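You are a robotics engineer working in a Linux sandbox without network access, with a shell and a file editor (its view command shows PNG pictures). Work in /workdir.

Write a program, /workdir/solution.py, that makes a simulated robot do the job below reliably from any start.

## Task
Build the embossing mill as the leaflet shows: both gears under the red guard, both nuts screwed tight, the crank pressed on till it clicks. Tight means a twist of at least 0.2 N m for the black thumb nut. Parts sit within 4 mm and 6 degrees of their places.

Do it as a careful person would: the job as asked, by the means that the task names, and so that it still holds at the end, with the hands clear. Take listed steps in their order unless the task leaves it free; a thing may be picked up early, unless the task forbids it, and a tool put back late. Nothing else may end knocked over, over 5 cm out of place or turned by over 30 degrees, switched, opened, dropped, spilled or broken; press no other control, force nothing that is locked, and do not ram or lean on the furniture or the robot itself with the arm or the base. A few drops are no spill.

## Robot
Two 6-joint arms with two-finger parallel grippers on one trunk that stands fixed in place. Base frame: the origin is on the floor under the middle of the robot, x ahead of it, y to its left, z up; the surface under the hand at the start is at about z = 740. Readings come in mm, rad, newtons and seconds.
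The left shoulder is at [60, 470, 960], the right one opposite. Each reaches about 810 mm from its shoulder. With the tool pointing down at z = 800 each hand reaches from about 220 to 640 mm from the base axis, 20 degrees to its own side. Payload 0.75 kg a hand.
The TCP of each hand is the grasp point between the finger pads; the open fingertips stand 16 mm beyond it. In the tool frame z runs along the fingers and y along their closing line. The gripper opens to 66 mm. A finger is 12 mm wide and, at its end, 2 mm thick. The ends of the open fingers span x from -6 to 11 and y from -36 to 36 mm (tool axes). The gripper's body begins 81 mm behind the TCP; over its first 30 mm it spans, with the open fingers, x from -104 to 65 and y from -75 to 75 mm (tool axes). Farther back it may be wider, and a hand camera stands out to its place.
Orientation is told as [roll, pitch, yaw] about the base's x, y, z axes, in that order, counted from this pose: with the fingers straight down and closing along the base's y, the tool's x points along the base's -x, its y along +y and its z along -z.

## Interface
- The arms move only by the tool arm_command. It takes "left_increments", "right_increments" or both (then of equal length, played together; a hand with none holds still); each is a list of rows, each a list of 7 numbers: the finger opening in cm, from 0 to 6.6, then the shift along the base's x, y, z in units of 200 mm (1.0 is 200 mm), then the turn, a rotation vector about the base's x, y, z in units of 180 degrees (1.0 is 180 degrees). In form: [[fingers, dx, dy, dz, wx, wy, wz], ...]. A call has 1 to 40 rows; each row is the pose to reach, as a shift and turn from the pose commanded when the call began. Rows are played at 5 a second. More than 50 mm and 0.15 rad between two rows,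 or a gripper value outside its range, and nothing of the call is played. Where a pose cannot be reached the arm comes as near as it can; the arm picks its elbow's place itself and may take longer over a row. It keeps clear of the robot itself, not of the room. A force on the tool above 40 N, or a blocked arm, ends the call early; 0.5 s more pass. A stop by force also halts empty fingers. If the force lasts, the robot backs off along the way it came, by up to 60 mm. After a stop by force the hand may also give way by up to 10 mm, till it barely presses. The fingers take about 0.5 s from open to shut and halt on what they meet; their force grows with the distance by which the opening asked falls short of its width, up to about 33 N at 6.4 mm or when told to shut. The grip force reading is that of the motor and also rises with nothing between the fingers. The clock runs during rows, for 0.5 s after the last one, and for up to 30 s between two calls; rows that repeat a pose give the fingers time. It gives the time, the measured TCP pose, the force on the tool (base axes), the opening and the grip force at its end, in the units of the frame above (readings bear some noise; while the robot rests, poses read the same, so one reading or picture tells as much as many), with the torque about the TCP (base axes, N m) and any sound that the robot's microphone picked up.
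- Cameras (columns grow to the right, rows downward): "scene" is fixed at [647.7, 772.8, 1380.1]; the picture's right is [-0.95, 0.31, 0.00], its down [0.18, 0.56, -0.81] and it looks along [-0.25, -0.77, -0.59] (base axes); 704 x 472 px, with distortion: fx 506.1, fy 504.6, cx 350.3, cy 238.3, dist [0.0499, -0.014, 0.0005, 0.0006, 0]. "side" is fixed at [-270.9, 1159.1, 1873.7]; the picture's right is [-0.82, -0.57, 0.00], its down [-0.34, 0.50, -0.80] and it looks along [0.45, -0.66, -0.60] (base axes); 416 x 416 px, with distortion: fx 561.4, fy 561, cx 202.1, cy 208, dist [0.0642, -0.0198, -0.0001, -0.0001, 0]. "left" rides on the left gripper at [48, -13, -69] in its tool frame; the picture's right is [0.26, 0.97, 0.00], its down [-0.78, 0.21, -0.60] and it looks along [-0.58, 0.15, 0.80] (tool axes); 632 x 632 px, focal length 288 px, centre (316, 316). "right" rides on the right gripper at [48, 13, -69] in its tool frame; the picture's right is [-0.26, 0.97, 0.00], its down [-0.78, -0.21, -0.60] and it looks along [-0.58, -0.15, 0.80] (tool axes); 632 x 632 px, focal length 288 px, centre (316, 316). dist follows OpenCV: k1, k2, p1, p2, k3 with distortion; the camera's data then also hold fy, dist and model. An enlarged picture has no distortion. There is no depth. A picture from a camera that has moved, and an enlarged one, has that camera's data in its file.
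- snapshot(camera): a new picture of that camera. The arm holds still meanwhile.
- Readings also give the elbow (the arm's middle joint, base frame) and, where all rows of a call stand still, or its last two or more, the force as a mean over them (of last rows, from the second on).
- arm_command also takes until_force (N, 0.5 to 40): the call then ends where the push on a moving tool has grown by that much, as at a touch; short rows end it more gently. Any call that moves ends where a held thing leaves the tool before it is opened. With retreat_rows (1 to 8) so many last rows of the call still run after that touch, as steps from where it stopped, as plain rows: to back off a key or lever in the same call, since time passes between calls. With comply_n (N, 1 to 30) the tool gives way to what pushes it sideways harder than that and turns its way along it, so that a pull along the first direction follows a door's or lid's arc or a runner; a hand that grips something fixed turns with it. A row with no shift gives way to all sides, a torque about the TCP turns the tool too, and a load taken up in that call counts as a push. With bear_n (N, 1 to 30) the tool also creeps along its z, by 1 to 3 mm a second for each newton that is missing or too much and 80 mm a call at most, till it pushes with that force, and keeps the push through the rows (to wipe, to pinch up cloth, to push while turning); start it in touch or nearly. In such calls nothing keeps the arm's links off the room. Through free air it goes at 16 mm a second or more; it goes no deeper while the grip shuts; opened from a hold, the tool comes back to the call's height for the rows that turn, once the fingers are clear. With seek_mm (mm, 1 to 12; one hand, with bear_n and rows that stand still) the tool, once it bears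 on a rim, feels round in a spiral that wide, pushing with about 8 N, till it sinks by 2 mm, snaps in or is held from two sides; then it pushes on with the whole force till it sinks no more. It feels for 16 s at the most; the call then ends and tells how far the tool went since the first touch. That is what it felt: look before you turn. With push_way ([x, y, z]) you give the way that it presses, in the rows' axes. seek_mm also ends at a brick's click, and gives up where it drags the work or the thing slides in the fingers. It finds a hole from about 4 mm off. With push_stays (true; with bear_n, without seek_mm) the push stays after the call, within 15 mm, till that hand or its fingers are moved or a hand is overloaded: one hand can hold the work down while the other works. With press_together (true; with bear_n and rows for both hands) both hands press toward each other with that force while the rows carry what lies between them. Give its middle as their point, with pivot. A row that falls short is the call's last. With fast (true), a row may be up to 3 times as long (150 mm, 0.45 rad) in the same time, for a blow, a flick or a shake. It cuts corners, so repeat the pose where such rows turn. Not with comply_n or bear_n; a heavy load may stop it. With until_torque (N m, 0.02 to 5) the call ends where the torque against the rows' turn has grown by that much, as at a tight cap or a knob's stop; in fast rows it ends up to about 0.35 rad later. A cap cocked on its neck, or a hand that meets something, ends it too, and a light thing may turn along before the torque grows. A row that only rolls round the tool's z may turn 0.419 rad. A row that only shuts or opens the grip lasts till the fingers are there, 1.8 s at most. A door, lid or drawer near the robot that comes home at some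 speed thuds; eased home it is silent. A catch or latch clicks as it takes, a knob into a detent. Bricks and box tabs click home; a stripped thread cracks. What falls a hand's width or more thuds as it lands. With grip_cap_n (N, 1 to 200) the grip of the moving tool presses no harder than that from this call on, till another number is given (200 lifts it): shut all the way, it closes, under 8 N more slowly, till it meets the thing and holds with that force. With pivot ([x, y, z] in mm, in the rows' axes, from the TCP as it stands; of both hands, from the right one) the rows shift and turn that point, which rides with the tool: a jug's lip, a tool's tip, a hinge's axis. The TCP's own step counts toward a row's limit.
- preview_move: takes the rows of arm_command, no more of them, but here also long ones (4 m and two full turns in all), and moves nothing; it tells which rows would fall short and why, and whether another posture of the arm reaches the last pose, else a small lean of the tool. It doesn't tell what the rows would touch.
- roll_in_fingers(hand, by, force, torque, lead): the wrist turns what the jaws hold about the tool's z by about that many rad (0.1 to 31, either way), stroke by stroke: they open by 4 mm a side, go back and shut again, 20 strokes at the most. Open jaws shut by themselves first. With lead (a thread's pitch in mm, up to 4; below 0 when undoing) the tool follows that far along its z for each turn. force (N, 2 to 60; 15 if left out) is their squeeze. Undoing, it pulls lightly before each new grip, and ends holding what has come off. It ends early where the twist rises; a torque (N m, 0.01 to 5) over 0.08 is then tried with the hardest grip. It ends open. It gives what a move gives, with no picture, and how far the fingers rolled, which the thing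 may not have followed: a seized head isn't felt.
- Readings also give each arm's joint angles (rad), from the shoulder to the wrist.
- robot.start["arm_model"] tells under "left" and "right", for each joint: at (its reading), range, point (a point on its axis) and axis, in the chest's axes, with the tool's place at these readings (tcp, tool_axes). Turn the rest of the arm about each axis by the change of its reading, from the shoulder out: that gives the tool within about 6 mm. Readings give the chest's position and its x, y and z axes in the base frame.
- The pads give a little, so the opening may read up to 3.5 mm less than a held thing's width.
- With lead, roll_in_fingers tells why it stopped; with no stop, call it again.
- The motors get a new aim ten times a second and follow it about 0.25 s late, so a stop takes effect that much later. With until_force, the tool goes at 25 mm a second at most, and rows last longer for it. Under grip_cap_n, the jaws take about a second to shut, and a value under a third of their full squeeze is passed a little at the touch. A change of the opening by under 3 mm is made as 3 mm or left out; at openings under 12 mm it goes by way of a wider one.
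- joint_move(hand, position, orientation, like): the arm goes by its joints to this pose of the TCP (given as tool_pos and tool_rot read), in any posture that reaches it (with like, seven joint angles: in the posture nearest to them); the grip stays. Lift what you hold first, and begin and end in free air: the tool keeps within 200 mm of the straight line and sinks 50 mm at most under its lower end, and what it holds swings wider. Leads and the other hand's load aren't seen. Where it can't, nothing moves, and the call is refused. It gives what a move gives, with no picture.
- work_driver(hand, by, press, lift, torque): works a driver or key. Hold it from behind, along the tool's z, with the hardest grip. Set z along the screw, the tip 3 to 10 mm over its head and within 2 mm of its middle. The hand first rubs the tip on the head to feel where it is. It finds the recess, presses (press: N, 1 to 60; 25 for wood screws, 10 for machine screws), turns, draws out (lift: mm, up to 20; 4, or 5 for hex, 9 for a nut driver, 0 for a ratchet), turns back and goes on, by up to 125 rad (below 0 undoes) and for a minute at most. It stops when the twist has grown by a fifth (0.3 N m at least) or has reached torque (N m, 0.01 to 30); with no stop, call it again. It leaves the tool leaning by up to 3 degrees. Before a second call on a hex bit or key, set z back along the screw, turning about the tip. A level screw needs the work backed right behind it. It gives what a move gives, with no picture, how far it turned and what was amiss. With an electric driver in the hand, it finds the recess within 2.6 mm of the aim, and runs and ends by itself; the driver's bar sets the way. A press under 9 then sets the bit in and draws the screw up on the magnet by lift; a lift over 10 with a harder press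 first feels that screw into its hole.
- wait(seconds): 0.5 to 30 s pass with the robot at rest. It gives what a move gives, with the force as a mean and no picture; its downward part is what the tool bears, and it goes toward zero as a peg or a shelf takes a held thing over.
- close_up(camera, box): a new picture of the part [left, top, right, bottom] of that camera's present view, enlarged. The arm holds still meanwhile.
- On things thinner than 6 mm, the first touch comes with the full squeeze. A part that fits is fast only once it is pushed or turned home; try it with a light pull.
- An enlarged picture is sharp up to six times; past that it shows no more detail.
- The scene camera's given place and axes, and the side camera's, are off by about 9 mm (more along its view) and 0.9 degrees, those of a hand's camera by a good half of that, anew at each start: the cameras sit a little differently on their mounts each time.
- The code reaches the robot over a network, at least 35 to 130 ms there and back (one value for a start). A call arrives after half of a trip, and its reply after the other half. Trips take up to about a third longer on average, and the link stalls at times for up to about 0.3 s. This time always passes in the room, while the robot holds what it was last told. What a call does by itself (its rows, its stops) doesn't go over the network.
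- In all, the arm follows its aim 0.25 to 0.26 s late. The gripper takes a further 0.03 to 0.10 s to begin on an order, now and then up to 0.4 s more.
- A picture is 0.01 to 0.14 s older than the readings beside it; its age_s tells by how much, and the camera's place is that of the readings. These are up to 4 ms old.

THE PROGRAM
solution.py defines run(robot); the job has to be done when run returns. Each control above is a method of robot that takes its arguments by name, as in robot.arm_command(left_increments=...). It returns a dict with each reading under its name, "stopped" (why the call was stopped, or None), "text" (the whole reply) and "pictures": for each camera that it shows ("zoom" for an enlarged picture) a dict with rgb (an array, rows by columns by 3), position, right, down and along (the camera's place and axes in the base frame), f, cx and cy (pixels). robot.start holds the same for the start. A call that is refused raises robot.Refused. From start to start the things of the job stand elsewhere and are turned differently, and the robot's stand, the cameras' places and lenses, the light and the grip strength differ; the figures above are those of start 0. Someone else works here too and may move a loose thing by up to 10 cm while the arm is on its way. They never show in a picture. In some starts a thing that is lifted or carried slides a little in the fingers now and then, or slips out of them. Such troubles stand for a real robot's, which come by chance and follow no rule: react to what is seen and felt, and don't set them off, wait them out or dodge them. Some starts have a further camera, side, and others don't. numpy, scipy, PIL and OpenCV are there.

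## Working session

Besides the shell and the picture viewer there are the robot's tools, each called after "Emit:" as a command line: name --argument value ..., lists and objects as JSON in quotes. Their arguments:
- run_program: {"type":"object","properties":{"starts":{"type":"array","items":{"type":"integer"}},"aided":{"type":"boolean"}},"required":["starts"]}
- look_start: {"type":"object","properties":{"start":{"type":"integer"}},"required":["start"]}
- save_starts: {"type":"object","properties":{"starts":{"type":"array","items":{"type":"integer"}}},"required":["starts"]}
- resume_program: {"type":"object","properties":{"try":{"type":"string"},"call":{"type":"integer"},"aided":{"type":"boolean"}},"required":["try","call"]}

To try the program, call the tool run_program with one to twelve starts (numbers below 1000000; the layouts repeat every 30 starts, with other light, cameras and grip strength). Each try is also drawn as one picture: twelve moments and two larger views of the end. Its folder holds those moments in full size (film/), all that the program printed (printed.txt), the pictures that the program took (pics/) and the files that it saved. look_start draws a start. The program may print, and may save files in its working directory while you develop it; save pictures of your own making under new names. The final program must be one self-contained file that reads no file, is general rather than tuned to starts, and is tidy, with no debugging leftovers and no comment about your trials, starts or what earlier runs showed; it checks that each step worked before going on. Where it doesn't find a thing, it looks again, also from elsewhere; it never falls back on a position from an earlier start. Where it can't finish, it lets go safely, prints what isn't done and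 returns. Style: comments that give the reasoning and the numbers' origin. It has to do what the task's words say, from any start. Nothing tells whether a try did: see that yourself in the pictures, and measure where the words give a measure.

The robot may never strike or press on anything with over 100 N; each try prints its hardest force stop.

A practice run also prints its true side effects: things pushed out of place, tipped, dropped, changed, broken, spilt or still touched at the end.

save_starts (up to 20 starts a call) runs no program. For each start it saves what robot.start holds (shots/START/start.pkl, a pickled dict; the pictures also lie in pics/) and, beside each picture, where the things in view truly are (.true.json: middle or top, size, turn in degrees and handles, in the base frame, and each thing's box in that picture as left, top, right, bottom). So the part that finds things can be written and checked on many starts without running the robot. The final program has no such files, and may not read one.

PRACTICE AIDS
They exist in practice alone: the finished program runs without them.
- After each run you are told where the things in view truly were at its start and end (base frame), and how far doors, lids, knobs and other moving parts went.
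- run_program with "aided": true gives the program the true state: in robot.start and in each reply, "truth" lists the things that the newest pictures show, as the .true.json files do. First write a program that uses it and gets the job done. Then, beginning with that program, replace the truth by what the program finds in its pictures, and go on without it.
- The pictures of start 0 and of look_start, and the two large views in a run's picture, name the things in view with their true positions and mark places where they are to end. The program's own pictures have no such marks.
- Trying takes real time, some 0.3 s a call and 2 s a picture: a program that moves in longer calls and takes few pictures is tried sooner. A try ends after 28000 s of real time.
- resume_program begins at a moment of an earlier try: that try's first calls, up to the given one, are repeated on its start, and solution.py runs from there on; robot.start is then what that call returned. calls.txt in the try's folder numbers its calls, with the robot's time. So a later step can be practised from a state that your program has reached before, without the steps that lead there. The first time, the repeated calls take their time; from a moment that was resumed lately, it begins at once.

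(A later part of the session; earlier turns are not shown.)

View /tmp/a.png

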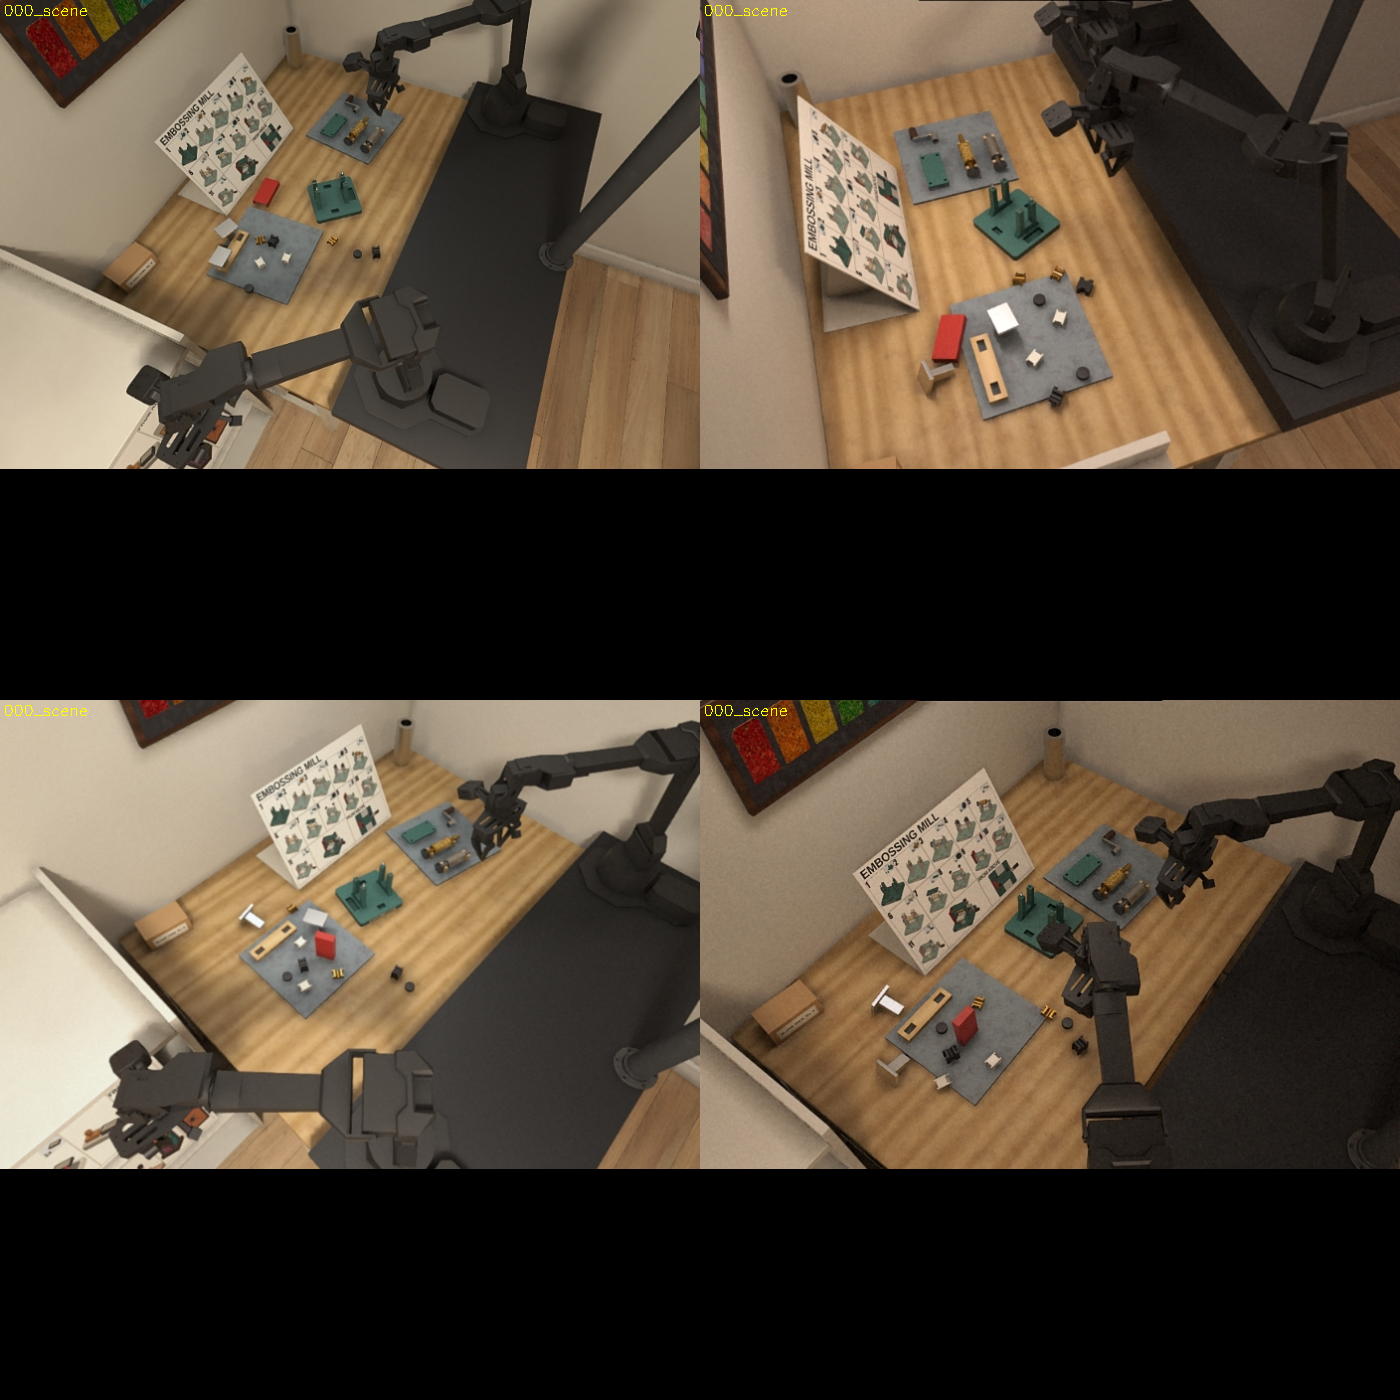

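```bash
cd /workdir; grep -h "pull \|pulled\|PLACE" runs/030_start100/log.txt | cut -c1-170 | head -40; for s in 92 93 94 98 101 102 112 117; do echo $s $(grep -c " pull " runs/030_start$s/log.txt) $(grep "pulled" runs/030_start$s/log.txt | wc -l) $(grep "pulled" runs/030_start$s/log.txt | grep -c "force") $(grep "pulled" runs/030_start$s/log.txt | grep -c "left the"); done; grep -h "PLAN nut" -A8 runs/030_start92/log.txt runs/030_start102/log.txt | grep "PLAN\|room"
```

```text
107 PLACE [560.8 -29.6  80.4] 855.44 
107 pull right [-44.0   0.0] [-9.7  2.6] 22 22 47.8 22.5 
116   pulled [-7.4  8.3  0.5] [27.8  1.9  0.2] 48.6 [522.2 -19.5  67.0]  
118   pulled [-8.8  5.8  0.3] [17.0 -3.5 -0.5] 48.6 [491.5 -18.7  54.4]  
120   pulled [-8.5  5.2 -1.5] [20.2  0.5  0.1] 48.6 [460.8 -16.8  42.0]  
122   pulled [-7.2  4.4 -1.2] [20.3  3.7  1.0] 48.6 [427.8 -15.4  30.3]  
124   pulled [-6.6  3.8 -1.5] [13.6 -6.9  0.1] 48.6 [420.5 -16.4  25.2]  
129 PLACE [431.6 -18.5  25.3] 534.75 
129 pull left [44.0  0.0] [-7.1 -7.1] 22 22 13.4 33.75 
138   pulled [-35.9 -36.9   1.9] [ 1.1 -0.3  0.2] 14.0 [395.7 -54.5  24.1] stopped in row 9 (left hand): the force on the tool passed its limit at 40 N (the readings are 
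143 PLACE [431.4 -19.9  25.4] 535.47 
143 pull right [44.0  0.0] [-7.1 -7.1] 19 19 47.8 22.5 
152   pulled [-6.3 -0.8 -4.6] [21.6 20.0 -0.9] 48.6 [393.9 -51.1  19.2]  
154   pulled [-6.2  1.3 -4.6] [11.2  5.0  0.3] 48.6 [364.4 -81.2  11.6]  
156   pulled [-7.6 -2.7 -5.7] [16.4 13.9  0.7] 48.6 [ 337.5 -110.1    2.2]  
158   pulled [-7.0 -4.6 -6.2] [20.0 20.9  0.2] 48.6 [ 322.1 -130.2   -6.1]  
163 PLACE [ 335.7 -127.5   -4.7] 448.43 
163 pull right [-44.0   0.0] [2.6 9.7] 18 18 47.8 22.5 
169   pulled [11.4 40.2  1.1] [11.0 14.6 -0.2] 48.6 [346.7 -88.8 -18.0] stopped in row 4 (right hand): the force on the tool passed its limit at 40 N (the readings are fr
174 PLACE [ 336.3 -122.0   -6.4] 437.36 
174 pull right [-44.0   0.0] [5.0 8.7] 17 17 13.4 11.25 
181   pulled [24.1 39.0 -0.6] [ 7.8 11.7 -0.5] 14.0 [362.3 -86.9 -16.9] stopped in row 4 (right hand): the force on the tool passed its limit at 40 N (the readings are fr
186 PLACE [ 336.5 -120.5   -6.9] 434.08 
186 pull right [-44.0   0.0] [5.0 8.7] 17 17 13.4 11.25 
192   pulled [24.2 40.9  0.2] [ 6.9 10.4  0.6] 14.0 [362.6 -85.8 -17.5] stopped in row 3 (right hand): the force on the tool passed its limit at 40 N (the readings are fr
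197 PLACE [ 337.1 -119.6   -7.3] 431.91 
197 pull right [-44.0   0.0] [2.6 9.7] 17 17 47.8 22.5 
204   pulled [11.2 43.2 -1.2] [5.5 7.7 0.2] 48.6 [347.6 -81.4 -20.7] stopped in row 4 (right hand): the force on the tool passed its limit at 40 N (the readings are from 
209 PLACE [ 337.7 -117.2   -8.2] 426.75 
209 pull right [-44.0   0.0] [7.1 7.1] 16 16 13.4 11.25 
216   pulled [34.4 32.8  0.9] [ 7.2 10.7  1.5] 14.0 [373.6 -88.2 -16.0] stopped in row 4 (right hand): the force on the tool passed its limit at 40 N (the readings are fr
221 PLACE [ 337.5 -117.1   -8.4] 425.89 
221 pull right [-44.0   0.0] [7.1 7.1] 16 16 13.4 11.25 
228   pulled [33.9 32.1  2.2] [ 7.6 10.8  2.0] 14.0 [373.6 -88.1 -16.3] stopped in row 4 (right hand): the force on the tool passed its limit at 40 N (the readings are fr
233 PLACE [ 338.8 -115.4   -9.3] 421.41 
233 pull right [-44.0   0.0] [7.1 7.1] 16 16 13.4 11.25 
240   pulled [34.5 34.0  0.4] [4.9 8.0 2.4] 14.0 [374.8 -86.5 -17.4] stopped in row 4 (right hand): the force on the tool passed its limit at 40 N (the readings are from 
245 PLACE [ 339.2 -115.3   -9.4] 421.06 
245 pull right [-44.0   0.0] [7.1 7.1] 16 16 13.4 11.25 
252   pulled [34.3 32.3 -0.6] [4.7 8.9 2.7] 14.0 [375.1 -86.4 -17.5] stopped in row 3 (right hand): the force on the tool passed its limit at 40 N (the readings are from 
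92 5 16 0 1
93 5 13 0 0
94 2 5 0 0
98 6 14 2 0
101 4 10 0 1
102 11 19 5 1
112 5 10 0 1
117 4 10 0 1
474 PLAN nut 4.34 left True [ 44.0  18.0 114.3] 
497 PLAN nut 4.37 left True [ 44.0  18.0 114.3] 
529 PLAN nut 3.89 left True [ 44.0  18.0 114.3] 
624 PLAN nut 2.38 left False [460.0 450.0 747.0] 
639 PLAN nut 0.02 left True [-44.0 -18.0 114.3] 
591 PLAN nut 3.41 left True [ 44.0  18.0 114.3] 
630 PLAN nut 3.4 left True [ 44.0  18.0 114.3] 
722 PLAN nut 2.46 left False [460.0 450.0 747.0] 
737 PLAN nut 0.02 left True [-44.0 -18.0 114.3] 
```

```bash
cd /workdir; cat src/a_geometry.py | grep -A3 "^def " | grep -v "^--\|^$" | cut -c1-150; grep -n "def \|^class " src/b_shapes.py src/f_calibration.py src/j_seeing.py src/n_fastening.py src/d_vision.py | cut -c1-150; cat dev/lg.sh; cat dev/ed.py
```

```text
def rot_x(a):
    c, s = np.cos(a), np.sin(a)
    return np.array([[1, 0, 0], [0, c, -s], [0, s, c]])
def rot_y(a):
    c, s = np.cos(a), np.sin(a)
    return np.array([[c, 0, s], [0, 1, 0], [-s, 0, c]])
def rot_z(a):
    c, s = np.cos(a), np.sin(a)
    return np.array([[c, -s, 0], [s, c, 0], [0, 0, 1]])
def rot_exp(w):
    return cv2.Rodrigues(np.asarray(w, float))[0]
def rot_log(R):
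    return Rotation.from_matrix(R).as_rotvec()
def pose(p=(0, 0, 0), R=None):
    T = np.eye(4)
    T[:3, 3] = p
    if R is not None:
def inv(T):
    return pose(-T[:3, :3].T @ T[:3, 3], T[:3, :3].T)
def apply(T, P):
    return np.asarray(P, float) @ T[:3, :3].T + T[:3, 3]
def apply_each(poses, point):
    return poses[..., :3, :3] @ np.asarray(point, float) + poses[..., :3, 3]
def nudge(T, d):
    return pose(T[:3, 3] + d[:3], rot_exp(d[3:]) @ T[:3, :3])
def shifted(T, d):
    return pose(T[:3, 3] + d, T[:3, :3])
def change(A, B):
    """The six numbers that take pose A to pose B."""
    return np.r_[B[:3, 3] - A[:3, 3], rot_log(B[:3, :3] @ A[:3, :3].T)]
def norm(v):
    return float(np.linalg.norm(v))
def unit(v):
    v = np.asarray(v, float)
    return v / np.maximum(np.linalg.norm(v, axis=-1, keepdims=True), 1e-12)
def skew(v):
    return np.array([[0, -v[2], v[1]], [v[2], 0, -v[0]], [-v[1], v[0], 0]])
def wrap(a):
    return (a + np.pi) % (2 * np.pi) - np.pi
def spread(mm, deg):
    """Covariance of a pose from standard deviations (one number or one for each axis)."""
    return np.diag(np.r_[np.broadcast_to(mm, 3), np.broadcast_to(deg, 3) * DEG] ** 2)
def carry(arm):
    """Maps a small change of one pose to that of a pose fixed to it, `arm` away."""
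    A = np.eye(6)
    A[:3, 3:] = -skew(arm)
def turned(R):
    """Maps a small change of a pose into axes turned by R."""
    return np.kron(np.eye(2), R)
src/b_shapes.py:6:class Solid:
src/b_shapes.py:9:    def __init__(self, first, second, edges=True):
src/b_shapes.py:19:    def edge_list(self):
src/b_shapes.py:27:def prism(outline, axis, low, high, edges=True):
src/b_shapes.py:33:def box(x, y, z, edges=True):
src/b_shapes.py:37:def circle(r, centre=(0, 0), sides=24, first=0.0, last=None):
src/b_shapes.py:45:def cone(r_low, r_high, axis, low, high, centre=(0, 0), sides=24):
src/b_shapes.py:50:def rounded(x, y, r):
src/b_shapes.py:55:class Shape:
src/b_shapes.py:56:    def __init__(self, solids, cuts=(), step=2.5):
src/b_shapes.py:69:    def distance(self, P):
src/b_shapes.py:76:    def hides(self, P, eye, grow=0.0):
src/b_shapes.py:92:    def _sample_edges(self, bodies, step):
src/b_shapes.py:122:    def _sample_skin(self):
src/b_shapes.py:139:    def visible_edges(self, eye):
src/b_shapes.py:146:class Wire:
src/b_shapes.py:149:    def __init__(self, segments, step=1.5):
src/b_shapes.py:155:    def visible_edges(self, eye):
src/f_calibration.py:5:class View(Picture):
src/f_calibration.py:8:    def __init__(self, arm, data):
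src/f_calibration.py:13:    def camera(self, errors=None):
src/f_calibration.py:16:    def shows(self, points):
src/f_calibration.py:20:    def fingers(self):
src/f_calibration.py:26:def whole_view(arm):
src/f_calibration.py:30:def close_view(arm, points, margin_mm):
src/f_calibration.py:44:def find_mount(arm, view):
src/f_calibration.py:55:class Calibration:
src/f_calibration.py:62:    def __init__(self, arms):
src/f_calibration.py:67:    def base(self, place=None):
src/f_calibration.py:71:    def loosen(self, mm, deg):
src/f_calibration.py:75:    def restart(self, point):
src/f_calibration.py:81:    def expect(self, view):
src/f_calibration.py:86:        def seen(x):
src/f_calibration.py:96:    def surprise(self, view, fit):
src/f_calibration.py:102:    def learn(self, view, fit):
src/f_calibration.py:116:    def fit_base(self, view, blockers, doubt=0.0):
src/j_seeing.py:8:def screens(view, target, things):
src/j_seeing.py:21:def refine(shape, T, cov, camera, view, blockers, slide=0.0, reach_mm=2.0):
src/j_seeing.py:36:    def merit(fit):
src/j_seeing.py:49:def lying_poses(kind, down, lean):
src/j_seeing.py:59:def find(kind, view, at, reach_mm, blockers):
src/j_seeing.py:85:def gear_first(T, view):
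src/j_seeing.py:102:def evidence(shape, fit):
src/n_fastening.py:11:class Screwing:
src/n_fastening.py:14:    def __init__(self, hands, arm, seat, left):
src/n_fastening.py:19:    def place(self):
src/n_fastening.py:23:    def roll(self):
src/n_fastening.py:26:    def around(self, roll):
src/n_fastening.py:32:    def look(self):
src/n_fastening.py:37:    def regrip(self, roll, newtons):
src/n_fastening.py:49:    def stroke(self):
src/n_fastening.py:61:    def tighten(self):
src/n_fastening.py:73:    def screw(self, gripped):
src/n_fastening.py:86:def press_crank(hands, seat):
src/n_fastening.py:91:    def holding():
src/n_fastening.py:94:    def pushing(before):
src/d_vision.py:6:class Picture:
src/d_vision.py:9:    def __init__(self, rgb, f, cx, cy):
src/d_vision.py:15:    def level(self, shrink):
src/d_vision.py:24:    def forget(self):
src/d_vision.py:27:    def project(self, P):
src/d_vision.py:30:    def rays(self, uv):
src/d_vision.py:34:    def holds(self, uv, border=0):
src/d_vision.py:37:    def edge_strength(self, uv, normal, reach, shrink):
src/d_vision.py:51:def outline(shape, T, picture, blockers=()):
src/d_vision.py:67:def edge_candidates(picture, uv, normal, reach, shrink):
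src/d_vision.py:79:class Fit:
src/d_vision.py:82:    def __init__(self, T, info, score, count):
src/d_vision.py:87:def fit_edges(shape, T, picture, prior, cov, blockers=(), reach_mm=3.0):
src/d_vision.py:119:class EdgeMap:
src/d_vision.py:122:    def __init__(self, picture, centre, half, shrink):
src/d_vision.py:140:    def scan(self, uv, normal, reach):
src/d_vision.py:149:def search(shape, guesses, picture, reach_mm, blockers=(), keep=3):
#!/bin/bash
# short story of runs
for r in "$@"; do echo "== $r"; grep -E "SETBACK|SAID|EXC|NARROW|SURPRISE|^[0-9]+ FIT|CLEAR|END" $r/log.txt | sed -E 's/\(the readings are from after the stop\)//; s/; the commanded pose is now the measured one//; s/ +/ /g; s/SAID arm_command//; s/stopped in row [0-9]+ //' | grep -v "torque grew" | cut -c1-150 | awk '{k=$0; sub(/^[0-9]+ /,"",k); if(k==p){n++}else{if(n)print "   x" n+1; n=0; print}; p=k} END{if(n)print "   x" n+1}'; grep CHECKPOINT $r/log.txt | awk '{printf "%s:%s@%d ",$3,$1,$4} END{print "cpu",$6,"MB",$8}'; done
def sub(f,a,b,n=1):
    f='/workdir/'+f; s=open(f).read(); assert s.count(a)>=1,(f,a); assert n==0 or s.count(a)==1,('many',f,a); open(f,'w').write(s.replace(a,b))
def between(f,a,b,new):
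    """replace from the start of a up to the start of b (b None: end of file)"""
    f='/workdir/'+f; s=open(f).read(); assert s.count(a)==1,(f,a,s.count(a)); i=s.index(a); j=s.index(b,i+1) if b else len(s); open(f,'w').write(s[:i]+new+s[j:])
```

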